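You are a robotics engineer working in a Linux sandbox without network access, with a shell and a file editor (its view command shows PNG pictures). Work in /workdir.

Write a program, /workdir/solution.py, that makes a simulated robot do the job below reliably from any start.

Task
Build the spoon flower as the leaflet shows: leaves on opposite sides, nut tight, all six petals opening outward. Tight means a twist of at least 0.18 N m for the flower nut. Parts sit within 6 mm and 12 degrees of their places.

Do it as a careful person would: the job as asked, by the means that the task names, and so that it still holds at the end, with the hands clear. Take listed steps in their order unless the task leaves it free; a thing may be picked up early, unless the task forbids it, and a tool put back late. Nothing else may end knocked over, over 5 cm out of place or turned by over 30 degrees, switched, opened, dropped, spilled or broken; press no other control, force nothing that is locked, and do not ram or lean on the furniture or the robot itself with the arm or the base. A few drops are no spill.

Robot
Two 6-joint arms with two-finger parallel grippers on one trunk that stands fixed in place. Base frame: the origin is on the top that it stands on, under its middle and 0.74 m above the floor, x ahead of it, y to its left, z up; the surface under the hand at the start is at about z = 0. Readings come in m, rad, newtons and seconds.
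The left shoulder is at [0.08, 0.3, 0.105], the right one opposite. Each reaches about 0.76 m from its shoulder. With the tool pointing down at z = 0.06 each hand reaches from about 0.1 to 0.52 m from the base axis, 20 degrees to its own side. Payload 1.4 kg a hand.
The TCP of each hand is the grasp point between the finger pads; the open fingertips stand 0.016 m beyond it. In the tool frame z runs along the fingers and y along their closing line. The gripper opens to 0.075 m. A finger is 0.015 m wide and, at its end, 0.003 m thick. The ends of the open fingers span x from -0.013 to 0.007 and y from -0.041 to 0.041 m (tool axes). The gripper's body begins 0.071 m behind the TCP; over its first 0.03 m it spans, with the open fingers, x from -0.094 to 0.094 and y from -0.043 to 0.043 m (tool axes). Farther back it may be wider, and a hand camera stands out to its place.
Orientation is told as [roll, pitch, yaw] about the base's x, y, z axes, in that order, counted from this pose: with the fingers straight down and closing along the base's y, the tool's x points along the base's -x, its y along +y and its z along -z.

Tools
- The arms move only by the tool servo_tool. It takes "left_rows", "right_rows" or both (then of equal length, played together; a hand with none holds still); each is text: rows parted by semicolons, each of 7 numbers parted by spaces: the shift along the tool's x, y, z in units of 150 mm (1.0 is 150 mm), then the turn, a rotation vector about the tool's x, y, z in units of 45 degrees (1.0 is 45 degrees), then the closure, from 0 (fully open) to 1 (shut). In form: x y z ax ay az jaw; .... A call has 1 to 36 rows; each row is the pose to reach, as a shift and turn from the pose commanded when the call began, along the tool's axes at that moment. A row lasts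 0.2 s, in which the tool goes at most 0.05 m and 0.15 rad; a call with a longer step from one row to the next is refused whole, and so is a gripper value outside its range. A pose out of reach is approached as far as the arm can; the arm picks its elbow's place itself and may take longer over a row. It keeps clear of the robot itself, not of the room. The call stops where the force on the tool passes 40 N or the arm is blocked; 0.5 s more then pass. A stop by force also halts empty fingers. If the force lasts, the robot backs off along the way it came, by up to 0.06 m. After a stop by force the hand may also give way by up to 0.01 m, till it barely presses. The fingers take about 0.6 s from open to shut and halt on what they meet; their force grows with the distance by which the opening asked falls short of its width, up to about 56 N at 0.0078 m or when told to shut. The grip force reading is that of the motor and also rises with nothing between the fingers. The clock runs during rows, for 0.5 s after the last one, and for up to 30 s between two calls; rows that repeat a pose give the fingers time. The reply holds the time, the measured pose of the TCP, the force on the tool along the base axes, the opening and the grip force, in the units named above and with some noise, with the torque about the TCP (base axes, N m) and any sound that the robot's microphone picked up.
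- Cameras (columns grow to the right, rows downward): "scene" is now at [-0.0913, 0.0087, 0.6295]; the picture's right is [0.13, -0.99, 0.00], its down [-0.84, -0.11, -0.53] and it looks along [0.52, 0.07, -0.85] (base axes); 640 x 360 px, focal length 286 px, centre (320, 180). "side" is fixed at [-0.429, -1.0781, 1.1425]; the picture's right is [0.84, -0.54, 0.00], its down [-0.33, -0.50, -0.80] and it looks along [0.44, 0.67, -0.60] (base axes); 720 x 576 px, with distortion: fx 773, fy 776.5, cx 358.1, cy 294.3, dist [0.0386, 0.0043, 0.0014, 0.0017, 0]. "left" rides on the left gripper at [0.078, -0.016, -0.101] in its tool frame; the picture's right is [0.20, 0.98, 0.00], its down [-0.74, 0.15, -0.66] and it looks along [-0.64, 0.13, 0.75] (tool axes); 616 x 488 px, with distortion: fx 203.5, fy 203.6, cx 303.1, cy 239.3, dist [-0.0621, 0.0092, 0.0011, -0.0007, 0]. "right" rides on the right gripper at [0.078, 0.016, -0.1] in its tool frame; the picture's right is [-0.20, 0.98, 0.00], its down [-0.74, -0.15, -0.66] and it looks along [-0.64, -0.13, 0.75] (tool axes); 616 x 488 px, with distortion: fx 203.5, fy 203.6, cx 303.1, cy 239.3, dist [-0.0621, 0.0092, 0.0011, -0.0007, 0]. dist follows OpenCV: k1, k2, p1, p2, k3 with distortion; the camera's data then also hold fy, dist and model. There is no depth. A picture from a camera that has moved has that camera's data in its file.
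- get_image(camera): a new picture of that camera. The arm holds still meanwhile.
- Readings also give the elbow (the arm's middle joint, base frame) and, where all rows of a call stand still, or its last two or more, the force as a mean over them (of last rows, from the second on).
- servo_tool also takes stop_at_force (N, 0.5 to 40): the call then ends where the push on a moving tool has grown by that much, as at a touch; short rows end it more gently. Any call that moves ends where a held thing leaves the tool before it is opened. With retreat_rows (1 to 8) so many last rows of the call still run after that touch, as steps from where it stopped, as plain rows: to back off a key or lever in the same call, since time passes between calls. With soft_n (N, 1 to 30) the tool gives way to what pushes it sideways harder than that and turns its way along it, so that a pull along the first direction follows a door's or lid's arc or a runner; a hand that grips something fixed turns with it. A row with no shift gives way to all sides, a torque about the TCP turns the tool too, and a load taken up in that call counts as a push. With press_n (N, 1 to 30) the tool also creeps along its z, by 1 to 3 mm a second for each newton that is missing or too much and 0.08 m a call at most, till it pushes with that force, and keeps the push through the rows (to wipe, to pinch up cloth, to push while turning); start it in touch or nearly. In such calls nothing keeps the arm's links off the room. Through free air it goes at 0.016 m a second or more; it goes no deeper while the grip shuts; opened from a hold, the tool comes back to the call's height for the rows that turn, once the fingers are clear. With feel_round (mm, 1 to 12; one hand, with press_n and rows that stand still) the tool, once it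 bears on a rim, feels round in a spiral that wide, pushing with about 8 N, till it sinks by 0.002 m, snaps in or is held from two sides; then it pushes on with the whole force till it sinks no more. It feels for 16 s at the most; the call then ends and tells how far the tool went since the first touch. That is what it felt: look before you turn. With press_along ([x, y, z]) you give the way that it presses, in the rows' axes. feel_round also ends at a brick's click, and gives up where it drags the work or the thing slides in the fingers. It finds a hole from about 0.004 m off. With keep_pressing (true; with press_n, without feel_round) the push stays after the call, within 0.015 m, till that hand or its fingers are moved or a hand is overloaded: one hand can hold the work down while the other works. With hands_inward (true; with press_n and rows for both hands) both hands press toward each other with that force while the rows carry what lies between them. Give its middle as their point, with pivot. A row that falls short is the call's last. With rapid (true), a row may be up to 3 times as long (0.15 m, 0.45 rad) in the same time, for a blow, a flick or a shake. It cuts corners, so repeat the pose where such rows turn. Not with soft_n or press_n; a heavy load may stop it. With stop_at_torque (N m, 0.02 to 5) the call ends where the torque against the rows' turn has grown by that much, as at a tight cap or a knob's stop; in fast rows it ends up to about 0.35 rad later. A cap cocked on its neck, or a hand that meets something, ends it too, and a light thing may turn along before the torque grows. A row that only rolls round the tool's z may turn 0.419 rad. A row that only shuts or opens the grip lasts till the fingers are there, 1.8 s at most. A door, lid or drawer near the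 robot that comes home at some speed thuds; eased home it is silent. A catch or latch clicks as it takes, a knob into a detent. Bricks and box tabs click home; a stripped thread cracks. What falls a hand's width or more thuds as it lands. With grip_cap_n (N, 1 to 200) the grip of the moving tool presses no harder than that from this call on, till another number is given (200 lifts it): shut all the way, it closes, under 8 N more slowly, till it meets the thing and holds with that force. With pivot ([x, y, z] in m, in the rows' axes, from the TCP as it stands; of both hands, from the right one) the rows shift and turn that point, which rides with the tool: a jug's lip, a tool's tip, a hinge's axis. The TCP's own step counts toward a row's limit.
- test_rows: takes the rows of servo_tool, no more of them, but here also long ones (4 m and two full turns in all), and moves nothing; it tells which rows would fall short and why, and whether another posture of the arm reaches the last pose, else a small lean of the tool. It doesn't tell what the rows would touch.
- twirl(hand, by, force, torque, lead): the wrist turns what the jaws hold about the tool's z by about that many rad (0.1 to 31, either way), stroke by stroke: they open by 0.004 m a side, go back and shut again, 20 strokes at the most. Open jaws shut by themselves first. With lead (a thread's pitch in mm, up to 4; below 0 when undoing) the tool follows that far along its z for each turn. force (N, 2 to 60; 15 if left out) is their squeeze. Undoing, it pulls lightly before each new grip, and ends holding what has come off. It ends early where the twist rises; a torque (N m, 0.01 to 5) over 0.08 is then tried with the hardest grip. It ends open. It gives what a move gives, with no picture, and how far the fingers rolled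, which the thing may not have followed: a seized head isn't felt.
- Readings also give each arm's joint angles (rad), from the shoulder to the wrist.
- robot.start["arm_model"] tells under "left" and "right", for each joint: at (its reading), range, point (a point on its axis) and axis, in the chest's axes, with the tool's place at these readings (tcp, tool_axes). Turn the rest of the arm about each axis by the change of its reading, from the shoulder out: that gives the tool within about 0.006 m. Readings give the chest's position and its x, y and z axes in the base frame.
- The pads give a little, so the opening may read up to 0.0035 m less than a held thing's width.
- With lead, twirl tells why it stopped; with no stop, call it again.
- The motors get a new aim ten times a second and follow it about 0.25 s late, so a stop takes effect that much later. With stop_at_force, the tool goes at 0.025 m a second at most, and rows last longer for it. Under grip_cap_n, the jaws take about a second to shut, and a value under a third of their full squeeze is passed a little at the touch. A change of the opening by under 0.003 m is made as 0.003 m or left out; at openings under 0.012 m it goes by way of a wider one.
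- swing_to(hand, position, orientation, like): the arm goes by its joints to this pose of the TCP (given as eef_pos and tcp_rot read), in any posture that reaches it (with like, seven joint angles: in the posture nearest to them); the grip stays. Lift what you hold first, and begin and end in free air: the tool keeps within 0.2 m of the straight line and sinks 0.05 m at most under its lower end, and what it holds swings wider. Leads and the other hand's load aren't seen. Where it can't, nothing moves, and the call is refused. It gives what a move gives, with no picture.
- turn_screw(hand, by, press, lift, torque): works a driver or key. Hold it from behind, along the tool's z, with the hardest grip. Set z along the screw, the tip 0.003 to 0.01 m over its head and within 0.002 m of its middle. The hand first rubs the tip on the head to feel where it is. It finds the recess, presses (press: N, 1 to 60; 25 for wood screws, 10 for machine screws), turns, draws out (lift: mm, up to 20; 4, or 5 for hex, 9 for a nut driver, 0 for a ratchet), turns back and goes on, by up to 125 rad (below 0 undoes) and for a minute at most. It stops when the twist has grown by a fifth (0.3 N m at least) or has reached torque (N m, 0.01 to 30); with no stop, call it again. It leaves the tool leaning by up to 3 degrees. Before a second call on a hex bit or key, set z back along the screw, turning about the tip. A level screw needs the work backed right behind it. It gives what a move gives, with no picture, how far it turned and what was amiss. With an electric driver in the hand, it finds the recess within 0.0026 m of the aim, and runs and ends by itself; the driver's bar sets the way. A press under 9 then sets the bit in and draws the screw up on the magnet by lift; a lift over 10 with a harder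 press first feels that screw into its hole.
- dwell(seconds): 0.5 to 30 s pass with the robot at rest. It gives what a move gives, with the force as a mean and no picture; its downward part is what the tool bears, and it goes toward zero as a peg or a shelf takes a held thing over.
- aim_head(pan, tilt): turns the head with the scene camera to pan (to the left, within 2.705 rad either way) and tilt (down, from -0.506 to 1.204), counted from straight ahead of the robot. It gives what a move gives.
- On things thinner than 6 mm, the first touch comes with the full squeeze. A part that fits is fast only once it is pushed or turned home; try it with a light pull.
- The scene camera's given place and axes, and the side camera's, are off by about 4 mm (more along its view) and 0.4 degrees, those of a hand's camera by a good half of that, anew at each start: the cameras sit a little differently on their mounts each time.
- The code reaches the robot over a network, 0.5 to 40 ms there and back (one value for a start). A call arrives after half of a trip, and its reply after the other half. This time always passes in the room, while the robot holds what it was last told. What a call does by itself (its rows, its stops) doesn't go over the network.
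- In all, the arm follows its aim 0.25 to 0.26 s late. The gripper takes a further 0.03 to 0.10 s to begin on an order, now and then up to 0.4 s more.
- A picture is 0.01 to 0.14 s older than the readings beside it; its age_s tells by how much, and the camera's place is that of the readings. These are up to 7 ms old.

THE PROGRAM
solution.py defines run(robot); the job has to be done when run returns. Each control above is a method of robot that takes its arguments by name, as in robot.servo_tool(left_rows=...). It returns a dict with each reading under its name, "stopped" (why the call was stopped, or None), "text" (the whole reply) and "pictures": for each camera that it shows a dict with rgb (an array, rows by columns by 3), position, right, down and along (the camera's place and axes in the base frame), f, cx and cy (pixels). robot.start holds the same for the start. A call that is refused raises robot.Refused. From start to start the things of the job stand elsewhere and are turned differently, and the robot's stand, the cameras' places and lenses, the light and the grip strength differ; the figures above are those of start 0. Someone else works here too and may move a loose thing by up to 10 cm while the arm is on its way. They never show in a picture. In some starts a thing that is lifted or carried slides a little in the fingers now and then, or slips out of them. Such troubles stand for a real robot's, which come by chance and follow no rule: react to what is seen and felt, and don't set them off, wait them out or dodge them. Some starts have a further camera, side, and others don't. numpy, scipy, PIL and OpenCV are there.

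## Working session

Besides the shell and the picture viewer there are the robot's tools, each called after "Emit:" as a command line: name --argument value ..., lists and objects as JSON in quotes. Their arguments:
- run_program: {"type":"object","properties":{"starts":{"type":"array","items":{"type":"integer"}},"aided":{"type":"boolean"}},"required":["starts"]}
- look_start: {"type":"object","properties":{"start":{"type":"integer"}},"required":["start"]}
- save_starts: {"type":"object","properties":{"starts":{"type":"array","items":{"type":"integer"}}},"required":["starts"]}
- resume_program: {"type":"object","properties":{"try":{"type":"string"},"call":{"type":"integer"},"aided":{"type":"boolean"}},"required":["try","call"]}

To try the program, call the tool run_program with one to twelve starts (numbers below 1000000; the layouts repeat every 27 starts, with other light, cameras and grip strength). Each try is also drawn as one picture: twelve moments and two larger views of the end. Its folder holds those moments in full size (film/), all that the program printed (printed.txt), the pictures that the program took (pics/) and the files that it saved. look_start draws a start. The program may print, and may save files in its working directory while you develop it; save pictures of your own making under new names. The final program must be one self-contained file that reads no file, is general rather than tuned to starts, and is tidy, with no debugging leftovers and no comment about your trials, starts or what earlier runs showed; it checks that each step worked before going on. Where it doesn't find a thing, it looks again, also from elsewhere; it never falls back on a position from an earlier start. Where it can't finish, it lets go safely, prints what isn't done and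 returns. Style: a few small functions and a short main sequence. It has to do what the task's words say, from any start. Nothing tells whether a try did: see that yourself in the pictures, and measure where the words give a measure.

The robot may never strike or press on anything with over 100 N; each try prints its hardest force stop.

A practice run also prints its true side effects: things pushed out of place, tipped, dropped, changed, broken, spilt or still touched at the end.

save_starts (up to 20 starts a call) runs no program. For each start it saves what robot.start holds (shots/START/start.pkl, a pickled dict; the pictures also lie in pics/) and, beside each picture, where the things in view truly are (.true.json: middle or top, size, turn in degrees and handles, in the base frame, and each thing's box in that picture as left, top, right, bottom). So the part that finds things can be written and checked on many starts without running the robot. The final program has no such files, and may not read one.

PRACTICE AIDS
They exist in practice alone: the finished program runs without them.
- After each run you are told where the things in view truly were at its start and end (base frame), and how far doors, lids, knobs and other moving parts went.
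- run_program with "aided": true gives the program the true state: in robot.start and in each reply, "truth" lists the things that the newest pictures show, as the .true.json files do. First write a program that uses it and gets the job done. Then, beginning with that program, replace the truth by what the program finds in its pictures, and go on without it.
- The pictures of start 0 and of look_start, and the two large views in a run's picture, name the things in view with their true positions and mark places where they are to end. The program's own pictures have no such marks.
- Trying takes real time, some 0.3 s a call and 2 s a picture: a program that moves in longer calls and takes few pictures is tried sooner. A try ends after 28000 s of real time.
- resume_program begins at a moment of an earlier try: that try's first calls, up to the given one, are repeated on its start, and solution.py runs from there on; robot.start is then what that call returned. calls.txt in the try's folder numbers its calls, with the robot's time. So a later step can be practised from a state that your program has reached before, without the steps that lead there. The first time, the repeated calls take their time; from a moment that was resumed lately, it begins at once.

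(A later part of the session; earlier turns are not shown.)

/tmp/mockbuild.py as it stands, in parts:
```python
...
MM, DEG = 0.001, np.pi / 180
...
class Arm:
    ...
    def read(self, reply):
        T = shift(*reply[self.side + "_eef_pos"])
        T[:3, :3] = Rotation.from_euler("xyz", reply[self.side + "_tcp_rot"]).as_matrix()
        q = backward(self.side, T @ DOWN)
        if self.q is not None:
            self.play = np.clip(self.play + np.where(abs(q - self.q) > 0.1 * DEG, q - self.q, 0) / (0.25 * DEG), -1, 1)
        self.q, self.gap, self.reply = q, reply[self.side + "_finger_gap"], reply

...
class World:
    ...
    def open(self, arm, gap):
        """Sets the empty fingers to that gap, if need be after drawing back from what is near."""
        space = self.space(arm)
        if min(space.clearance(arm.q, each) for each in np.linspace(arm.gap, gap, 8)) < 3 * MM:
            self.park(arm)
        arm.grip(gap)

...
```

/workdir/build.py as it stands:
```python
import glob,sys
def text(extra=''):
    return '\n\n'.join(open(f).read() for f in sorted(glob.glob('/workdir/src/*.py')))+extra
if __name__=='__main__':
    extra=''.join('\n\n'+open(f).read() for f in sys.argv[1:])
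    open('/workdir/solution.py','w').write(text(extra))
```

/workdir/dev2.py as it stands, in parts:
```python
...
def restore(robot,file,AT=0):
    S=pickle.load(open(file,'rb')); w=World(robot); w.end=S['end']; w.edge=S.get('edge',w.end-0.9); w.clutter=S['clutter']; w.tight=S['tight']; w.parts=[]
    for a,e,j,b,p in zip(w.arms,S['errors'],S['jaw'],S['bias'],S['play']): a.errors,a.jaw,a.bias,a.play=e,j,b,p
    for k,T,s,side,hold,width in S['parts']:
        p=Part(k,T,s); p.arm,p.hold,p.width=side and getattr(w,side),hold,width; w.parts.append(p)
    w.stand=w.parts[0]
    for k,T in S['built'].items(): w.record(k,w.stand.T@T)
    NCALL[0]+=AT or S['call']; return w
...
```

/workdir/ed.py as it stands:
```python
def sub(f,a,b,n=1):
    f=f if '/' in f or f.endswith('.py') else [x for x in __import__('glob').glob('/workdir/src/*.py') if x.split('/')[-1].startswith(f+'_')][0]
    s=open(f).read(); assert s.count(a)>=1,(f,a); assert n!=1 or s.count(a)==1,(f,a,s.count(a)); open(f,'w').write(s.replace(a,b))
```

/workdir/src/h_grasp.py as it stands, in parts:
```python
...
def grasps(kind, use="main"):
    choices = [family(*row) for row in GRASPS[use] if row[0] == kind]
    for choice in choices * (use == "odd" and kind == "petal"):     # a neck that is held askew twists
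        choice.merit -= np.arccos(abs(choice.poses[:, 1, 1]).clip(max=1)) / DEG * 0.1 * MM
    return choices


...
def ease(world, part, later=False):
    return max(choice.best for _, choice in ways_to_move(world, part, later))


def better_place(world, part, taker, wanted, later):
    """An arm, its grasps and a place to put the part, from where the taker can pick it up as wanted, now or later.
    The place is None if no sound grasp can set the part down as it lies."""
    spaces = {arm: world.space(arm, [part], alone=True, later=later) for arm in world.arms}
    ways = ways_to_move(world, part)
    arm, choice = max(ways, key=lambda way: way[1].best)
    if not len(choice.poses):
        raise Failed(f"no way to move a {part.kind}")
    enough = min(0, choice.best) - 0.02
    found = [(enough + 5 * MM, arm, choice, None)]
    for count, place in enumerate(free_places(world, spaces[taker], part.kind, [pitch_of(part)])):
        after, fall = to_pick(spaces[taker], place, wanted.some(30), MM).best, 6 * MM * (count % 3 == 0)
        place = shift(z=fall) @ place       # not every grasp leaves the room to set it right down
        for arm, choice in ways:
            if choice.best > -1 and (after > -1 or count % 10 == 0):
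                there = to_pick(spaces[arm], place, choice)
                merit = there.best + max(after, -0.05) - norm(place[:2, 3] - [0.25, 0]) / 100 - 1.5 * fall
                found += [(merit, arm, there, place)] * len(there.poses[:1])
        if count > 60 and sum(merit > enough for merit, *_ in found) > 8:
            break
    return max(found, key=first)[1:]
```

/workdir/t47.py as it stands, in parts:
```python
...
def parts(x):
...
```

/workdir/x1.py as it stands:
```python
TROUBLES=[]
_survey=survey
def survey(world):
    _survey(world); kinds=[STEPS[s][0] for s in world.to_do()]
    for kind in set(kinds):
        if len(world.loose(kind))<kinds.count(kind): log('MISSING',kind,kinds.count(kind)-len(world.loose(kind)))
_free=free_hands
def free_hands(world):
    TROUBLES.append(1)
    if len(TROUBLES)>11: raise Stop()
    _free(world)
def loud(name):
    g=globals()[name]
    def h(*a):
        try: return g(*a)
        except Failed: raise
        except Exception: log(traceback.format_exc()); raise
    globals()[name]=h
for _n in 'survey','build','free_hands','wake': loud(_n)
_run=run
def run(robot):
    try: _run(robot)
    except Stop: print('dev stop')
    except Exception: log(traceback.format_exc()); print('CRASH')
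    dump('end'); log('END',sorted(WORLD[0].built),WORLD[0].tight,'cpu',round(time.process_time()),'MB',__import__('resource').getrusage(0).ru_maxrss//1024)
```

```bash
cd /workdir && cat /tmp/m/060_start141/log.txt | cut -c1-200; grep -A4 -m1 "better place" runs/060_start141/log.txt | cut -c1-200; cat > t80.py <<'E'
from show import *
import re
src=open('src/h_grasp.py').read(); src=src[src.index('def better_place'):].replace('return max(found, key=first)[1:]','return found,count,enough')
G=dict(better_place.__globals__); exec(src,G)
for f in sys.argv[1:]:
    w=restore(f)
    for p in w.parts[3:]:
        if ease(w,p,later=True)<min(ease(w,p)-MM,-2*MM):
            F,count,enough=G['better_place'](w,p,w.left,grasps(p.kind)[0],True); F.sort(key=lambda x:-x[0])
            print(f,p.kind,(p.middle/MM).round(),'ease',round(ease(w,p)/MM,1),count,round(enough/MM,1),[(round(m/MM,1),round(c.best/MM,1),a.side,c.width,pl is None or round(pl[2,3]/MM)) for m,a,c,pl in F[:4]])
E
OMP_NUM_THREADS=1 timeout 550 python3 t80.py runs/060_start1*/survey0.pkl | sed 's/np.float64//g'
```

```text
    8 c11 v3   better place left 5 ANYHOW
    8 c11 v3   take left petal [303.2  119.22   8.3 ] tilt 26 rel 156 merit -5.6
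    8 c22 v4    closed [] gap 6.0 moved [-0.   -0.02 -0.    0.   -0.01  0.  ] miss [-0.04  0.   -0.01]
   11 c23 v4   put left [157.25 108.    54.31]
  768 c132 v43   better place left 19
  768 c132 v43   take left petal [303.2  119.22   8.3 ] tilt 26 rel 156 merit -1.6
  788 c148 v44    closed [38 43] gap 4.8 moved [ 1.78 -3.38  1.68 -0.45  0.79  0.96] miss [2.61 0.   3.36]
  790 c149 v44   put left [128.91  11.61  16.84]
  812 c158 v44 MOUNT 0 sleeve
runs/060_start140/survey0.pkl petal [363. 154.  11.] ease 3.0 61 -20.0 [((9.0), (6.8), 'left', 0.036000000000000004, 0), ((8.8), (6.6), 'right', 0.006, 0), ((8.4), (6.8), 'left', 0.036000000000000004, 0), ((8.2), (6.6), 'right', 0.006, 0)]
runs/060_start141/survey0.pkl petal [303. 119.   8.] ease -5.6 310 -25.6 [((-20.6), (-5.6), 'left', 0.006, True), ((-52.7), (-1.7), 'right', 0.006, 17), ((-52.9), (-1.6), 'left', 0.006, 17), ((-53.6), (-1.7), 'right', 0.006, 17)]
runs/060_start146/survey0.pkl petal [481. 372.   3.] ease 2.0 61 -20.0 [((8.4), (5.3), 'left', 0.036000000000000004, 0), ((8.4), (5.3), 'left', 0.036000000000000004, 0), ((8.4), (5.3), 'left', 0.036000000000000004, 0), ((8.2), (5.3), 'left', 0.036000000000000004, 0)]
runs/060_start154/survey0.pkl petal [459.  31.   3.] ease -7.1 61 -27.1 [((0.2), (-3.1), 'left', 0.0055, 0), ((-0.3), (-3.1), 'left', 0.0055, 0), ((-0.5), (-3.1), 'left', 0.0055, 0), ((-0.6), (-3.1), 'left', 0.0055, 0)]
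```

```bash
cd /workdir && python3 - <<'E'
from ed import *
sub('h','''    enough = min(0, choice.best) - 0.02
    found = [(enough + 5 * MM, arm, choice, None)]''','''    sound, found = min(0, choice.best) - 12 * MM, [(-1, arm, choice, None)]''')
sub('h','''            if choice.best > -1 and (after''','''            if choice.best > sound and (after''')
sub('h','''* len(there.poses[:1])''','''* int(there.best > sound)''')
sub('h','''sum(merit > enough for''','''sum(merit > sound - 8 * MM for''')
E
python3 build.py dev2.py x1.py; sed -i 's/return found,count,enough/return found,count,sound/' t80.py; OMP_NUM_THREADS=1 timeout 550 python3 t80.py runs/060_start1*/survey0.pkl | sed 's/np.float64//g' & OMP_NUM_THREADS=1 timeout 550 python3 t79.py runs/061_start*/survey0.pkl; wait
```

```text
runs/060_start140/survey0.pkl petal [363. 154.  11.] ease 3.0 61 -12.0 [((9.0), (6.8), 'left', 0.036000000000000004, 0), ((8.8), (6.6), 'right', 0.006, 0), ((8.4), (6.8), 'left', 0.036000000000000004, 0), ((8.2), (6.6), 'right', 0.006, 0)]
runs/060_start141/survey0.pkl petal [303. 119.   8.] ease -5.6 310 -17.6 [((-52.7), (-1.7), 'right', 0.006, 17), ((-52.9), (-1.6), 'left', 0.006, 17), ((-53.6), (-1.7), 'right', 0.006, 17), ((-53.7), (-1.6), 'left', 0.006, 17)]
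runs/060_start146/survey0.pkl petal [481. 372.   3.] ease 2.0 61 -12.0 [((8.4), (5.3), 'left', 0.036000000000000004, 0), ((8.4), (5.3), 'left', 0.036000000000000004, 0), ((8.4), (5.3), 'left', 0.036000000000000004, 0), ((8.2), (5.3), 'left', 0.036000000000000004, 0)]
runs/060_start154/survey0.pkl petal [459.  31.   3.] ease -7.1 61 -19.1 [((0.2), (-3.1), 'left', 0.0055, 0), ((-0.3), (-3.1), 'left', 0.0055, 0), ((-0.5), (-3.1), 'left', 0.0055, 0), ((-0.6), (-3.1), 'left', 0.0055, 0)]
runs/061_start163/survey0.pkl ease -4.111461113853857 -4.111461113853857
left True 0.0055 -4.1 42 79 [304. 417.  51.] [172.16  86.04  96.75] 6 4 4.2 9 9
runs/061_start190/survey0.pkl ease -3.8373718144639093 -3.8373718144639093
left True 0.0055 -3.8 42 80 [295. 381.  83.] [137.37  89.25 132.62] 4 6 3.8 9 12
runs/061_start217/survey0.pkl ease -3.6737406794563237 -3.6737406794563237
left True 0.0055 -3.7 42 79 [150. 143.  81.] [121.64 110.98 140.57] 6 9 -0.7 9 12
runs/061_start244/survey0.pkl ease -3.721111555748241 -3.721111555748241
left True 0.0055 -3.7 42 79 [169. 472.  72.] [147.17  75.97 119.01] 5 5 2.4 9 9
```

Emit:
run_program --starts '[170,171,175,176,179,182,183,186,187]' --aided true

```text
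start 170: the program ran to its end; ended at 6055 s after 2341 calls; force stops 2, the hardest at 44 N; side effects: rack board on the floor; rack board was pushed out of place; rack board was dropped, not set down; picture: runs/062_start170/film.png
truly, at the start (base frame, m): stem sleeve middle [0.438, -0.052, 0.028], turned 138.0 degrees; stem sleeve middle [0.242, 0.194, 0.018], turned -165.0 degrees; stem sleeve middle [0.339, -0.089, 0.018], turned -79.0 degrees; spoon leaf middle [0.399, -0.145, 0.012], turned -76.0 degrees; spoon leaf middle [0.345, 0.036, 0.023], turned -48.0 degrees; petal holder middle [0.476, 0.179, 0.009], turned 25.0 degrees; centre disc middle [0.286, -0.115, 0.004], turned -155.0 degrees; spoon petal middle [0.138, 0.426, 0.003], turned -108.0 degrees; spoon petal middle [0.303, 0.349, 0.013], turned -69.0 degrees; spoon petal middle [0.435, 0.471, 0.007], turned 53.0 degrees; spoon petal middle [0.295, 0.435, 0.011], turned -132.0 degrees; spoon petal middle [0.186, 0.341, 0.003], turned -17.0 degrees; spoon petal middle [0.486, 0.398, 0.013], turned 113.0 degrees; flower nut middle [0.186, 0.214, 0.013], turned 22.0 degrees; spool nut middle [0.38, -0.3, 0.098], turned -90.0 degrees; wire spool middle [0.38, -0.3, 0.068], turned -90.0 degrees
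truly, at the end (base frame, m): stem sleeve middle [0.359, 0.195, 0.038], turned -138.0 degrees; stem sleeve middle [0.36, 0.195, 0.134], turned -104.0 degrees; stem sleeve middle [0.359, 0.195, 0.086], turned -59.0 degrees; spoon leaf middle [0.36, 0.157, 0.079], turned -90.0 degrees; spoon leaf middle [0.361, 0.234, 0.127], turned 89.0 degrees; petal holder middle [0.36, 0.195, 0.161], turned 88.0 degrees; centre disc middle [0.36, 0.194, 0.174], turned -77.0 degrees; spoon petal middle [0.32, 0.176, 0.193], turned -152.0 degrees; spoon petal middle [0.322, 0.218, 0.193], turned 148.0 degrees; spoon petal middle [0.358, 0.151, 0.193], turned -92.0 degrees; spoon petal middle [0.397, 0.172, 0.193], turned -32.0 degrees; spoon petal middle [0.359, 0.239, 0.193], turned 88.0 degrees; spoon petal middle [0.398, 0.216, 0.193], turned 28.0 degrees; flower nut middle [0.36, 0.195, 0.191], turned -25.0 degrees; roller guard middle [0.368, -0.43, 0.106], turned -90.0 degrees; guard nut middle [0.368, -0.478, 0.108], turned -90.0 degrees
Trouble: the left arm stopped in row 19 (left hand): the force on the tool passed its limit at 44 N (the readings are from after the stop); the commanded pose is now the measured one.
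Trouble: the left arm stopped in row 17 (left hand): the force on the tool passed its limit at 40 N (the readings are from after the stop); the commanded pose is now the measured one.
Trouble: the right arm stopped in row 6 (right hand): the held thing left the tool; the commanded pose is now the measured one.
The flower is built.

start 171: the program ran to its end; ended at 5076 s after 1946 calls; force stops 0; side effects: none; picture: runs/062_start171/film.png
truly, at the start (base frame, m): stem sleeve middle [0.509, 0.124, 0.018], turned -124.0 degrees; stem sleeve middle [0.563, -0.166, 0.018], turned -175.0 degrees; stem sleeve middle [0.509, -0.13, 0.028], turned 79.0 degrees; spoon leaf middle [0.18, -0.148, 0.012], turned -54.0 degrees; spoon leaf middle [0.33, -0.198, 0.012], turned 160.0 degrees; petal holder middle [0.469, -0.263, 0.009], turned -150.0 degrees; centre disc middle [0.48, 0.078, 0.004], turned -6.0 degrees; spoon petal middle [0.45, 0.148, 0.003], turned -91.0 degrees; spoon petal middle [0.542, 0.364, 0.003], turned -5.0 degrees; spoon petal middle [0.431, 0.22, 0.013], turned -27.0 degrees; spoon petal middle [0.39, 0.384, 0.003], turned -4.0 degrees; spoon petal middle [0.256, 0.135, 0.003], turned 122.0 degrees; spoon petal middle [0.31, 0.302, 0.013], turned -14.0 degrees; flower nut middle [0.177, -0.008, 0.013], turned 16.0 degrees; spool nut middle [0.38, -0.4, 0.098], turned -90.0 degrees; petal board middle [0.37, 0.28, 0.012], turned -90.0 degrees
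truly, at the end (base frame, m): stem sleeve middle [0.359, 0.096, 0.038], turned 155.0 degrees; stem sleeve middle [0.359, 0.095, 0.134], turned -77.0 degrees; stem sleeve middle [0.359, 0.096, 0.086], turned 122.0 degrees; spoon leaf middle [0.359, 0.057, 0.079], turned -90.0 degrees; spoon leaf middle [0.36, 0.134, 0.127], turned 88.0 degrees; petal holder middle [0.359, 0.095, 0.161], turned 27.0 degrees; centre disc middle [0.359, 0.095, 0.174], turned 56.0 degrees; spoon petal middle [0.357, 0.051, 0.193], turned -93.0 degrees; spoon petal middle [0.32, 0.075, 0.193], turned -153.0 degrees; spoon petal middle [0.362, 0.139, 0.193], turned 87.0 degrees; spoon petal middle [0.396, 0.071, 0.193], turned -33.0 degrees; spoon petal middle [0.323, 0.119, 0.193], turned 147.0 degrees; spoon petal middle [0.398, 0.115, 0.193], turned 27.0 degrees; flower nut middle [0.359, 0.095, 0.191], turned 48.0 degrees; spool nut middle [0.38, -0.4, 0.098], turned -90.0 degrees; roller guard middle [0.368, -0.53, 0.106], turned -90.0 degrees
Trouble: the holder is not in the right hand as it should be.
The flower is built.

start 175: the program ran to its end; ended at 5918 s after 2268 calls; force stops 0; side effects: none; picture: runs/062_start175/film.png
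truly, at the start (base frame, m): stem sleeve middle [0.444, -0.029, 0.028], turned 3.0 degrees; stem sleeve middle [0.322, -0.176, 0.028], turned 160.0 degrees; stem sleeve middle [0.189, -0.062, 0.018], turned -88.0 degrees; spoon leaf middle [0.133, 0.035, 0.012], turned 126.0 degrees; spoon leaf middle [0.356, -0.077, 0.024], turned -10.0 degrees; petal holder middle [0.479, -0.117, 0.019], turned -72.0 degrees; centre disc middle [0.493, 0.072, 0.004], turned 42.0 degrees; spoon petal middle [0.335, 0.243, 0.014], turned -131.0 degrees; spoon petal middle [0.198, 0.142, 0.003], turned 85.0 degrees; spoon petal middle [0.483, 0.219, 0.013], turned 0.0 degrees; spoon petal middle [0.141, 0.138, 0.003], turned -18.0 degrees; spoon petal middle [0.494, 0.34, 0.011], turned -104.0 degrees; spoon petal middle [0.476, 0.161, 0.003], turned -88.0 degrees; flower nut middle [0.162, -0.128, 0.013], turned -1.0 degrees; spool nut middle [0.38, -0.4, 0.098], turned -90.0 degrees; petal board middle [0.37, 0.28, 0.012], turned -90.0 degrees
truly, at the end (base frame, m): stem sleeve middle [0.36, 0.095, 0.134], turned 38.0 degrees; stem sleeve middle [0.359, 0.095, 0.038], turned 145.0 degrees; stem sleeve middle [0.359, 0.095, 0.086], turned 0.0 degrees; spoon leaf middle [0.364, 0.134, 0.127], turned 84.0 degrees; spoon leaf middle [0.358, 0.056, 0.079], turned -93.0 degrees; petal holder middle [0.36, 0.095, 0.161], turned -99.0 degrees; centre disc middle [0.36, 0.095, 0.174], turned 115.0 degrees; spoon petal middle [0.318, 0.08, 0.193], turned -159.0 degrees; spoon petal middle [0.326, 0.123, 0.193], turned 141.0 degrees; spoon petal middle [0.364, 0.139, 0.193], turned 81.0 degrees; spoon petal middle [0.4, 0.111, 0.193], turned 21.0 degrees; spoon petal middle [0.394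, 0.068, 0.193], turned -39.0 degrees; spoon petal middle [0.353, 0.052, 0.193], turned -99.0 degrees; flower nut middle [0.36, 0.095, 0.191], turned 28.0 degrees; spool nut middle [0.38, -0.4, 0.098], turned -90.0 degrees; roller guard middle [0.368, -0.53, 0.106], turned -90.0 degrees
Trouble: the leaf is not in the left hand as it should be.
Trouble: the left arm stopped in row 7 (left hand): the held thing left the tool; the commanded pose is now the measured one.
Trouble: the left arm stopped in row 6 (left hand): the held thing left the tool; the commanded pose is now the measured one.
Trouble: the left arm stopped in row 6 (left hand): the held thing left the tool; the commanded pose is now the measured one.
The flower is built.

start 176: the program ran to its end; ended at 5291 s after 2054 calls; force stops 0; side effects: none; picture: runs/062_start176/film.png
truly, at the start (base frame, m): stem sleeve middle [0.286, -0.26, 0.028], turned 20.0 degrees; stem sleeve middle [0.326, -0.141, 0.028], turned -36.0 degrees; stem sleeve middle [0.474, 0.001, 0.018], turned -144.0 degrees; spoon leaf middle [0.257, -0.048, 0.012], turned 176.0 degrees; spoon leaf middle [0.449, -0.235, 0.022], turned -166.0 degrees; petal holder middle [0.213, -0.238, 0.017], turned 152.0 degrees; centre disc middle [0.267, 0.048, 0.004], turned -95.0 degrees; spoon petal middle [0.192, 0.024, 0.003], turned -177.0 degrees; spoon petal middle [0.156, 0.139, 0.003], turned 38.0 degrees; spoon petal middle [0.388, 0.244, 0.014], turned 80.0 degrees; spoon petal middle [0.499, 0.248, 0.01], turned 179.0 degrees; spoon petal middle [0.462, 0.085, 0.003], turned 17.0 degrees; spoon petal middle [0.26, 0.107, 0.003], turned 92.0 degrees; flower nut middle [0.145, 0.09, 0.013], turned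 -46.0 degrees; petal board middle [0.325, 0.248, 0.012], turned -96.0 degrees; spool nut middle [0.38, -0.45, 0.098], turned -90.0 degrees
truly, at the end (base frame, m): stem sleeve middle [0.359, 0.046, 0.038], turned 100.0 degrees; stem sleeve middle [0.359, 0.045, 0.134], turned -24.0 degrees; stem sleeve middle [0.36, 0.046, 0.086], turned -128.0 degrees; spoon leaf middle [0.359, 0.007, 0.079], turned -90.0 degrees; spoon leaf middle [0.361, 0.084, 0.127], turned 87.0 degrees; petal holder middle [0.359, 0.045, 0.161], turned -158.0 degrees; centre disc middle [0.359, 0.045, 0.174], turned -39.0 degrees; spoon petal middle [0.366, 0.089, 0.193], turned 82.0 degrees; spoon petal middle [0.353, 0.002, 0.193], turned -98.0 degrees; spoon petal middle [0.319, 0.029, 0.193], turned -158.0 degrees; spoon petal middle [0.394, 0.018, 0.193], turned -38.0 degrees; spoon petal middle [0.4, 0.062, 0.193], turned 22.0 degrees; spoon petal middle [0.325, 0.073, 0.193], turned 142.0 degrees; flower nut middle [0.359, 0.045, 0.191], turned 62.0 degrees; spool nut middle [0.38, -0.45, 0.098], turned -90.0 degrees; wire spool middle [0.38, -0.45, 0.068], turned -90.0 degrees
Trouble: the nut is no longer where it was.
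The flower is built.

start 179: the program ran to its end; ended at 5840 s after 2228 calls; force stops 0; side effects: none; picture: runs/062_start179/film.png
truly, at the start (base frame, m): stem sleeve middle [0.347, -0.247, 0.008], turned -180.0 degrees; stem sleeve middle [0.47, -0.218, 0.028], turned -138.0 degrees; stem sleeve middle [0.369, -0.153, 0.028], turned -141.0 degrees; spoon leaf middle [0.459, 0.001, 0.012], turned -85.0 degrees; spoon leaf middle [0.088, -0.096, 0.012], turned -142.0 degrees; petal holder middle [0.541, -0.281, 0.009], turned 22.0 degrees; centre disc middle [0.313, -0.29, 0.004], turned 80.0 degrees; spoon petal middle [0.174, 0.174, 0.003], turned 115.0 degrees; spoon petal middle [0.417, 0.144, 0.007], turned -95.0 degrees; spoon petal middle [0.265, 0.09, 0.003], turned 157.0 degrees; spoon petal middle [0.152, 0.036, 0.003], turned -91.0 degrees; spoon petal middle [0.289, 0.291, 0.011], turned -115.0 degrees; spoon petal middle [0.489, 0.117, 0.007], turned -85.0 degrees; flower nut middle [0.246, -0.009, 0.013], turned 73.0 degrees; petal board middle [0.363, 0.231, 0.012], turned -94.0 degrees; spool nut middle [0.38, -0.45, 0.098], turned -90.0 degrees
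truly, at the end (base frame, m): stem sleeve middle [0.359, 0.046, 0.134], turned -172.0 degrees; stem sleeve middle [0.36, 0.045, 0.086], turned -8.0 degrees; stem sleeve middle [0.36, 0.045, 0.038], turned -170.0 degrees; spoon leaf middle [0.362, 0.084, 0.127], turned 86.0 degrees; spoon leaf middle [0.357, 0.007, 0.079], turned -94.0 degrees; petal holder middle [0.36, 0.045, 0.161], turned 85.0 degrees; centre disc middle [0.359, 0.045, 0.174], turned 115.0 degrees; spoon petal middle [0.323, 0.07, 0.193], turned 145.0 degrees; spoon petal middle [0.395, 0.02, 0.193], turned -35.0 degrees; spoon petal middle [0.32, 0.027, 0.193], turned -155.0 degrees; spoon petal middle [0.4, 0.062, 0.193], turned 25.0 degrees; spoon petal middle [0.356, 0.001, 0.193], turned -95.0 degrees; spoon petal middle [0.363, 0.089, 0.193], turned 85.0 degrees; flower nut middle [0.36, 0.045, 0.191], turned -22.0 degrees; spool nut middle [0.38, -0.45, 0.098], turned -90.0 degrees; wire spool middle [0.38, -0.45, 0.068], turned -90.0 degrees
Trouble: the disc is no longer where it was.
Trouble: the petal is not in its place.
Trouble: the petal is no longer where it was.
The flower is built.

start 182: the program ran to its end; ended at 6790 s after 2530 calls; force stops 0; side effects: none; picture: runs/062_start182/film.png
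truly, at the start (base frame, m): stem sleeve middle [0.444, 0.243, 0.018], turned 134.0 degrees; stem sleeve middle [0.187, 0.019, 0.018], turned -127.0 degrees; stem sleeve middle [0.18, 0.188, 0.018], turned -121.0 degrees; spoon leaf middle [0.369, 0.056, 0.023], turned -166.0 degrees; spoon leaf middle [0.106, -0.077, 0.012], turned -106.0 degrees; petal holder middle [0.473, 0.14, 0.009], turned -83.0 degrees; centre disc middle [0.438, -0.02, 0.014], turned -147.0 degrees; spoon petal middle [0.31, 0.481, 0.003], turned 18.0 degrees; spoon petal middle [0.205, 0.394, 0.003], turned -72.0 degrees; spoon petal middle [0.416, 0.462, 0.01], turned -67.0 degrees; spoon petal middle [0.346, 0.359, 0.013], turned 123.0 degrees; spoon petal middle [0.248, 0.196, 0.003], turned 177.0 degrees; spoon petal middle [0.226, 0.481, 0.003], turned 19.0 degrees; flower nut middle [0.154, 0.365, 0.013], turned -101.0 degrees; spool nut middle [0.38, -0.3, 0.098], turned -90.0 degrees; wire spool middle [0.38, -0.3, 0.068], turned -90.0 degrees
truly, at the end (base frame, m): stem sleeve middle [0.36, 0.195, 0.134], turned -47.0 degrees; stem sleeve middle [0.359, 0.195, 0.086], turned -10.0 degrees; stem sleeve middle [0.359, 0.195, 0.038], turned -69.0 degrees; spoon leaf middle [0.363, 0.233, 0.127], turned 85.0 degrees; spoon leaf middle [0.358, 0.157, 0.079], turned -92.0 degrees; petal holder middle [0.36, 0.195, 0.161], turned 22.0 degrees; centre disc middle [0.359, 0.195, 0.174], turned -156.0 degrees; spoon petal middle [0.319, 0.179, 0.193], turned -158.0 degrees; spoon petal middle [0.4, 0.211, 0.193], turned 22.0 degrees; spoon petal middle [0.394, 0.168, 0.193], turned -38.0 degrees; spoon petal middle [0.366, 0.238, 0.193], turned 82.0 degrees; spoon petal middle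 [0.325, 0.222, 0.193], turned 142.0 degrees; spoon petal middle [0.353, 0.152, 0.193], turned -98.0 degrees; flower nut middle [0.36, 0.195, 0.191], turned -64.0 degrees; roller guard middle [0.368, -0.43, 0.106], turned -90.0 degrees; guard nut middle [0.368, -0.478, 0.108], turned -90.0 degrees
Trouble: the left arm stopped in row 8 (left hand): the held thing left the tool; the commanded pose is now the measured one.
Trouble: the left arm stopped in row 8 (left hand): the held thing left the tool; the commanded pose is now the measured one.
Trouble: the holder is no longer where it was.
Trouble: the left arm stopped in row 8 (left hand): the held thing left the tool; the commanded pose is now the measured one.
The flower is built.

start 183: the program ran to its end; ended at 8100 s after 3083 calls; force stops 0; side effects: none; picture: runs/062_start183/film.png
truly, at the start (base frame, m): stem sleeve middle [0.237, 0.402, 0.018], turned 137.0 degrees; stem sleeve middle [0.461, 0.267, 0.028], turned -21.0 degrees; stem sleeve middle [0.123, 0.258, 0.018], turned -127.0 degrees; spoon leaf middle [0.346, 0.058, 0.012], turned 150.0 degrees; spoon leaf middle [0.282, 0.179, 0.022], turned 79.0 degrees; petal holder middle [0.488, 0.085, 0.009], turned -176.0 degrees; centre disc middle [0.232, 0.267, 0.013], turned -11.0 degrees; spoon petal middle [0.174, 0.59, 0.003], turned 21.0 degrees; spoon petal middle [0.119, 0.493, 0.003], turned -168.0 degrees; spoon petal middle [0.495, 0.559, 0.013], turned -74.0 degrees; spoon petal middle [0.168, 0.393, 0.003], turned 31.0 degrees; spoon petal middle [0.104, 0.636, 0.003], turned 90.0 degrees; spoon petal middle [0.466, 0.421, 0.003], turned -157.0 degrees; flower nut middle [0.327, 0.482, 0.013], turned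 -103.0 degrees; guard nut middle [0.368, -0.278, 0.108], turned -90.0 degrees; roller guard middle [0.368, -0.23, 0.106], turned -90.0 degrees
truly, at the end (base frame, m): stem sleeve middle [0.36, 0.394, 0.038], turned 50.0 degrees; stem sleeve middle [0.36, 0.395, 0.086], turned 75.0 degrees; stem sleeve middle [0.361, 0.395, 0.134], turned -75.0 degrees; spoon leaf middle [0.362, 0.434, 0.127], turned 88.0 degrees; spoon leaf middle [0.36, 0.357, 0.079], turned -90.0 degrees; petal holder middle [0.36, 0.395, 0.161], turned -94.0 degrees; centre disc middle [0.361, 0.395, 0.174], turned -108.0 degrees; spoon petal middle [0.322, 0.374, 0.193], turned -154.0 degrees; spoon petal middle [0.397, 0.371, 0.193], turned -34.0 degrees; spoon petal middle [0.495, 0.559, 0.013], turned -74.0 degrees; spoon petal middle [0.168, 0.393, 0.003], turned 31.0 degrees; spoon petal middle [0.336, 0.427, 0.163], turned 76.0 degrees; spoon petal middle [0.366, 0.439, 0.193], turned 86.0 degrees; flower nut middle [0.36, 0.395, 0.191], turned -107.0 degrees; flower stand middle [0.36, 0.395, 0.095], turned -90.0 degrees; stem parts board middle [0.375, 0.215, 0.011], turned -90.0 degrees
Trouble: the petal has swung in the grip.
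Trouble: the petal has swung in the grip.
Trouble: the petal is not in its place.
dev stop

start 186: the program ran to its end; ended at 5279 s after 1991 calls; force stops 0; side effects: sf foot tipped; picture: runs/062_start186/film.png
truly, at the start (base frame, m): stem sleeve middle [0.139, -0.077, 0.018], turned 179.0 degrees; stem sleeve middle [0.323, -0.109, 0.028], turned 117.0 degrees; stem sleeve middle [0.208, 0.05, 0.018], turned -107.0 degrees; spoon leaf middle [0.398, 0.031, 0.012], turned 90.0 degrees; spoon leaf middle [0.431, -0.097, 0.034], turned 42.0 degrees; petal holder middle [0.179, -0.285, 0.009], turned -40.0 degrees; centre disc middle [0.338, -0.228, 0.011], turned 165.0 degrees; spoon petal middle [0.398, 0.17, 0.014], turned -32.0 degrees; spoon petal middle [0.124, 0.186, 0.008], turned 104.0 degrees; spoon petal middle [0.313, 0.331, 0.003], turned 27.0 degrees; spoon petal middle [0.417, 0.274, 0.013], turned -24.0 degrees; spoon petal middle [0.451, 0.09, 0.003], turned -89.0 degrees; spoon petal middle [0.248, 0.147, 0.007], turned -111.0 degrees; flower nut middle [0.118, 0.052, 0.013], turned 159.0 degrees; petal board middle [0.32, 0.23, 0.012], turned -90.0 degrees; spool nut middle [0.33, -0.45, 0.098], turned -90.0 degrees
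truly, at the end (base frame, m): stem sleeve middle [0.337, -0.018, 0.054], turned 149.0 degrees; stem sleeve middle [0.289, -0.101, 0.046], turned -30.0 degrees; stem sleeve middle [0.314, -0.06, 0.05], turned 153.0 degrees; spoon leaf middle [0.322, -0.114, 0.064], turned -33.0 degrees; spoon leaf middle [0.289, -0.036, 0.031], turned 147.0 degrees; petal holder middle [0.276, -0.124, 0.044], turned -33.0 degrees; centre disc middle [0.269, -0.135, 0.043], turned 139.0 degrees; spoon petal middle [0.398, 0.17, 0.014], turned -32.0 degrees; spoon petal middle [0.124, 0.186, 0.008], turned 104.0 degrees; spoon petal middle [0.313, 0.331, 0.003], turned 27.0 degrees; spoon petal middle [0.417, 0.274, 0.013], turned -24.0 degrees; spoon petal middle [0.289, -0.173, 0.027], turned -34.0 degrees; spoon petal middle [0.127, -0.038, 0.003], turned -153.0 degrees; flower nut middle [0.261, -0.15, 0.042], turned -39.0 degrees; spool nut middle [0.33, -0.45, 0.098], turned -90.0 degrees; wire spool middle [0.33, -0.45, 0.068], turned -90.0 degrees
Trouble: the holder is not in the right hand as it should be.
Trouble: the left arm does not reach that far.
Trouble: the petal cannot be mounted as the hand holds it.
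Trouble: the pictures of the stand and the boards do not agree.
Trouble: the stand is not in sight.
Trouble: the pictures of the stand and the boards do not agree.
Trouble: the stand is not in sight.
Trouble: the pictures of the stand and the boards do not agree.
Not done: petal (step 9), petal (step 10), petal (step 11), petal (step 12), petal (step 13), petal (step 14)

start 187: the program ran to its end; ended at 8520 s after 3228 calls; force stops 2, the hardest at 40 N; side effects: none; picture: runs/062_start187/film.png
truly, at the start (base frame, m): stem sleeve middle [0.086, 0.112, 0.018], turned 22.0 degrees; stem sleeve middle [0.141, 0.072, 0.018], turned -142.0 degrees; stem sleeve middle [0.304, -0.023, 0.028], turned 31.0 degrees; spoon leaf middle [0.197, 0.145, 0.012], turned 96.0 degrees; spoon leaf middle [0.434, -0.151, 0.022], turned 9.0 degrees; petal holder middle [0.315, -0.252, 0.009], turned -32.0 degrees; centre disc middle [0.519, -0.215, 0.004], turned -156.0 degrees; spoon petal middle [0.496, 0.159, 0.003], turned -26.0 degrees; spoon petal middle [0.246, 0.361, 0.007], turned 100.0 degrees; spoon petal middle [0.519, 0.287, 0.004], turned 118.0 degrees; spoon petal middle [0.389, 0.23, 0.011], turned 91.0 degrees; spoon petal middle [0.431, 0.383, 0.003], turned 166.0 degrees; spoon petal middle [0.452, 0.284, 0.013], turned -15.0 degrees; flower nut middle [0.462, 0.095, 0.013], turned -166.0 degrees; spool nut middle [0.38, -0.4, 0.098], turned -90.0 degrees; petal board middle [0.37, 0.28, 0.012], turned -90.0 degrees
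truly, at the end (base frame, m): stem sleeve middle [0.359, 0.096, 0.086], turned 128.0 degrees; stem sleeve middle [0.36, 0.095, 0.038], turned -101.0 degrees; stem sleeve middle [0.359, 0.096, 0.134], turned 50.0 degrees; spoon leaf middle [0.363, 0.134, 0.127], turned 85.0 degrees; spoon leaf middle [0.357, 0.057, 0.079], turned -93.0 degrees; petal holder middle [0.36, 0.095, 0.161], turned 21.0 degrees; centre disc middle [0.36, 0.096, 0.174], turned -177.0 degrees; spoon petal middle [0.355, 0.052, 0.193], turned -99.0 degrees; spoon petal middle [0.327, 0.125, 0.193], turned 141.0 degrees; spoon petal middle [0.392, 0.066, 0.193], turned -39.0 degrees; spoon petal middle [0.319, 0.08, 0.193], turned -159.0 degrees; spoon petal middle [0.368, 0.139, 0.193], turned 81.0 degrees; spoon petal middle [0.401, 0.11, 0.193], turned 21.0 degrees; flower nut middle [0.36, 0.095, 0.191], turned -129.0 degrees; spool nut middle [0.38, -0.4, 0.098], turned -90.0 degrees; roller guard middle [0.368, -0.53, 0.106], turned -90.0 degrees
Trouble: the left arm stopped in row 6 (left hand): the held thing left the tool; the commanded pose is now the measured one.
Trouble: the left arm stopped in row 15 (left hand): the held thing left the tool; the commanded pose is now the measured one.
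Trouble: the petal is not in its place.
Trouble: there is no petal that can be taken.
Trouble: there is no petal that can be taken.
The flower is built.
```

```bash
cd /workdir; for s in 170 183 186; do echo "== $s"; grep -E "FAILED|STOP|SURVEY|MISSING|END|False|Trace|ANYHOW" runs/062_start$s/log.txt | cut -c1-330; done
```

```text
== 170
  611 c147 v45 SURVEY stand [356.53 194.26   0.16] yaw -89 ho59/1/0 pe70/1/0 pe69/1/0 pe68/1/1 pe66/1/0 pe62/2/-0 pe58/2/0 le78/2/-0 le72/1/-1 sl79/1/0 sl78/2/0 sl78/0/0 di81/1/0 nu82/1/0 604
 1715 c942 v150 STOP servo_tool stopped in row 4 (left hand): the torque grew by the amount asked; the commanded pose is now the measured one {'left_contact_force': [1.1, 1.4, 0.1], 'left_wrist_torque': [-0.07, 0.02, -0.1], 'left_finger_force': 16.6, 'right_contact_force': [-0.2, -0.1, 0.1], 'right_wrist_torque': [0.02, -0.04, 0
 1871 c1067 v171 STOP servo_tool stopped in row 19 (left hand): the force on the tool passed its limit at 44 N (the readings are from after the stop); the commanded pose is now the measured one {'left_contact_force': [-0.8, -0.3, 2.6], 'left_wrist_torque': [0.24, 0.15, -0.01], 'left_finger_force': 0.0, 'right_contact_force': [1.
 1871 c1068 v171 FAILED in close_on the left arm stopped in row 19 (left hand): the force on the tool passed its limit at 44 N (the readings are from after the stop); the commanded pose is now the measured one ['close_on', '_ghook', 'glide', 'wiggle', '_shook', 'send'] [32 35] []
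 2109 c1218 v211 SURVEY stand [356.53 194.26   0.16] yaw -89 pe75/1/0 pe71/1/1 pe69/1/0 pe66/2/0 pe65/2/-0 233
 2941 c1837 v331 STOP servo_tool stopped in row 17 (left hand): the force on the tool passed its limit at 40 N (the readings are from after the stop); the commanded pose is now the measured one {'left_contact_force': [0.1, -1.3, 3.8], 'left_wrist_torque': [0.39, -0.25, -0.18], 'left_finger_force': 1.3, 'right_contact_force': [0.
 2942 c1838 v331 FAILED in close_on the left arm stopped in row 17 (left hand): the force on the tool passed its limit at 40 N (the readings are from after the stop); the commanded pose is now the measured one ['close_on', '_ghook', 'glide', 'wiggle', '_shook', 'send'] [57 65] []
 3195 c1971 v369 SURVEY stand [356.53 194.26   0.16] yaw -89 pe64/2/0 250
 3250 c2022 v371 STOP servo_tool stopped in row 6 (right hand): the held thing left the tool; the commanded pose is now the measured one {'left_contact_force': [0.7, 0.8, 0.9], 'left_wrist_torque': [-0.01, 0.02, 0.02], 'left_finger_force': 0.0, 'right_contact_force': [-0.1, 0.4, -0.5], 'right_wrist_torque': [0.0, -0.02, 0.02], '
 3250 c2023 v371 FAILED in hand_over the right arm stopped in row 6 (right hand): the held thing left the tool; the commanded pose is now the measured one ['hand_over', 'move', 'follow', 'travel', '_shook', 'send'] [] []
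 3450 c2163 v409 SURVEY stand [356.53 194.26   0.16] yaw -89 pe67/1/0 197
 3671 c2341 v447 END [0, 1, 2, 3, 4, 5, 6, 7, 8, 9, 10, 11, 12, 13] True cpu 470 MB 436
== 183
  625 c155 v47 SURVEY stand [356.53 394.56   0.15] yaw -89 ho55/1/0 pe71/1/0 pe68/2/0 pe68/2/0 pe66/0/0 pe63/1/0 pe61/1/0 le80/2/-0 le75/1/-0 sl80/1/0 sl74/1/0 sl73/1/0 di74/1/-0 nu78/1/0 619
 1693 c905 v134 STOP servo_tool stopped in row 8 (left hand): the torque grew by the amount asked; the commanded pose is now the measured one {'left_contact_force': [-1.0, 0.3, 1.4], 'left_wrist_torque': [0.05, -0.06, -0.15], 'left_finger_force': 16.1, 'right_contact_force': [-0.1, -0.5, 0.5], 'right_wrist_torque': [0.04, 0.03, 
 2498 c1446 v238 FAILED in measure the petal has swung in the grip ['measure'] [49 48 49 49 47 48 48 36] []
 2990 c1674 v317 FAILED in enter the left arm does not reach that far ['enter', 'settle', 'wiggle'] [] []
 3069 c1708 v324 FAILED in measure the petal has swung in the grip ['measure'] [58 58 57 53 56 54 57 63] []
 3301 c1854 v364 SURVEY stand [356.53 394.56   0.15] yaw -89 pe67/0/0 pe66/2/0 pe58/1/0 208
 3601 c2032 v412 FAILED in measure the petal has swung in the grip ['measure'] [52 50 52 50 54 51 47 40] []
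 4194 c2383 v539 FAILED in enter the petal does not go in ['enter'] [] []
 4480 c2562 v600 FAILED in measure the petal has swung in the grip ['measure'] [48 40 45 41 46 45 36 36] []
 4712 c2710 v640 SURVEY stand [356.53 394.56   0.15] yaw -89 pe68/1/0 pe66/0/0 pe61/2/0 208
 4903 c2834 v671   confirm 11 False [27 26 26 28 25 27 25 27]  true-seen [-2.4  -5.98  0.59] yaw 144.0/146 tilt 8/0.0
 4903 c2834 v671 FAILED in mount the petal is not in its place ['mount'] [] []
 5603 c3084 v742 END [0, 1, 2, 3, 4, 5, 6, 7, 8, 9, 10] True cpu 1011 MB 485
== 186
  626 c158 v47 SURVEY stand [308.27  45.39   0.28] yaw -92 ho63/1/0 pe74/1/1 pe74/0/0 pe73/0/-0 pe71/1/0 pe62/1/0 pe60/1/0 le78/0/-1 le75/0/-0 sl81/1/0 sl80/1/0 sl77/0/0 di80/0/-2 nu84/0/0 620
 1160 c578 v102 FAILED in close_on the holder is not in the right hand as it should be ['close_on', 'check_hold'] [68 68] []
 1463 c729 v146 SURVEY stand [308.27  45.39   0.28] yaw -92 ho60/1/0 pe75/0/-0 pe74/1/1 pe70/1/-0 pe68/1/0 pe67/1/0 pe61/1/0 di80/0/-2 nu77/0/0 287
 1984 c1048 v176 STOP servo_tool stopped in row 9 (left hand): the torque grew by the amount asked; the commanded pose is now the measured one {'left_contact_force': [0.2, 0.7, -1.0], 'left_wrist_torque': [0.11, -0.15, -0.16], 'left_finger_force': 16.6, 'right_contact_force': [0.3, 0.3, 0.2], 'right_wrist_torque': [-0.01, 0.01, 
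 2240 c1215 v212 FAILED in mount the left arm does not reach that far ['mount', '_ghook', 'glide', 'wiggle'] [] []
 3099 c1481 v290 SURVEY stand [308.27  45.39   0.28] yaw -92 pe76/0/0 pe75/0/-0 pe71/1/0 pe69/1/0 pe65/1/0 854
 3099 c1481 v290 MISSING petal 1
 3127 c1493 v294   confirm 8 False [16 16 16 16 16 16 15 16]  true-seen [ 1.4   1.65 -2.41] yaw 22.0/22 tilt 4/0.0
 3223 c1553 v303 FAILED in measure the petal and the flower are not seen where they should be ['measure'] [30 30 30 24 31 32 31 29] []
 3268 c1584 v310 FAILED in measure the petal and the flower are not seen where they should be ['measure'] [36 33 33 34 33 35 35 32] []
 3293 c1599 v314 FAILED in bring the petal cannot be mounted as the hand holds it ['bring'] [] []
 3388 c1684 v341 FAILED in find_fixtures the pictures of the stand and the boards do not agree ['find_fixtures'] [] []
 3464 c1760 v368 FAILED in find_fixtures the stand is not in sight ['find_fixtures'] [] []
 3549 c1842 v395 FAILED in find_fixtures the pictures of the stand and the boards do not agree ['find_fixtures'] [] []
 3613 c1911 v422 FAILED in find_fixtures the stand is not in sight ['find_fixtures'] [] []
 3692 c1989 v449 FAILED in find_fixtures the pictures of the stand and the boards do not agree ['find_fixtures'] [] []
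 3696 c1991 v449 END [0, 1, 2, 3, 4, 5, 6, 7] True cpu 826 MB 553
```

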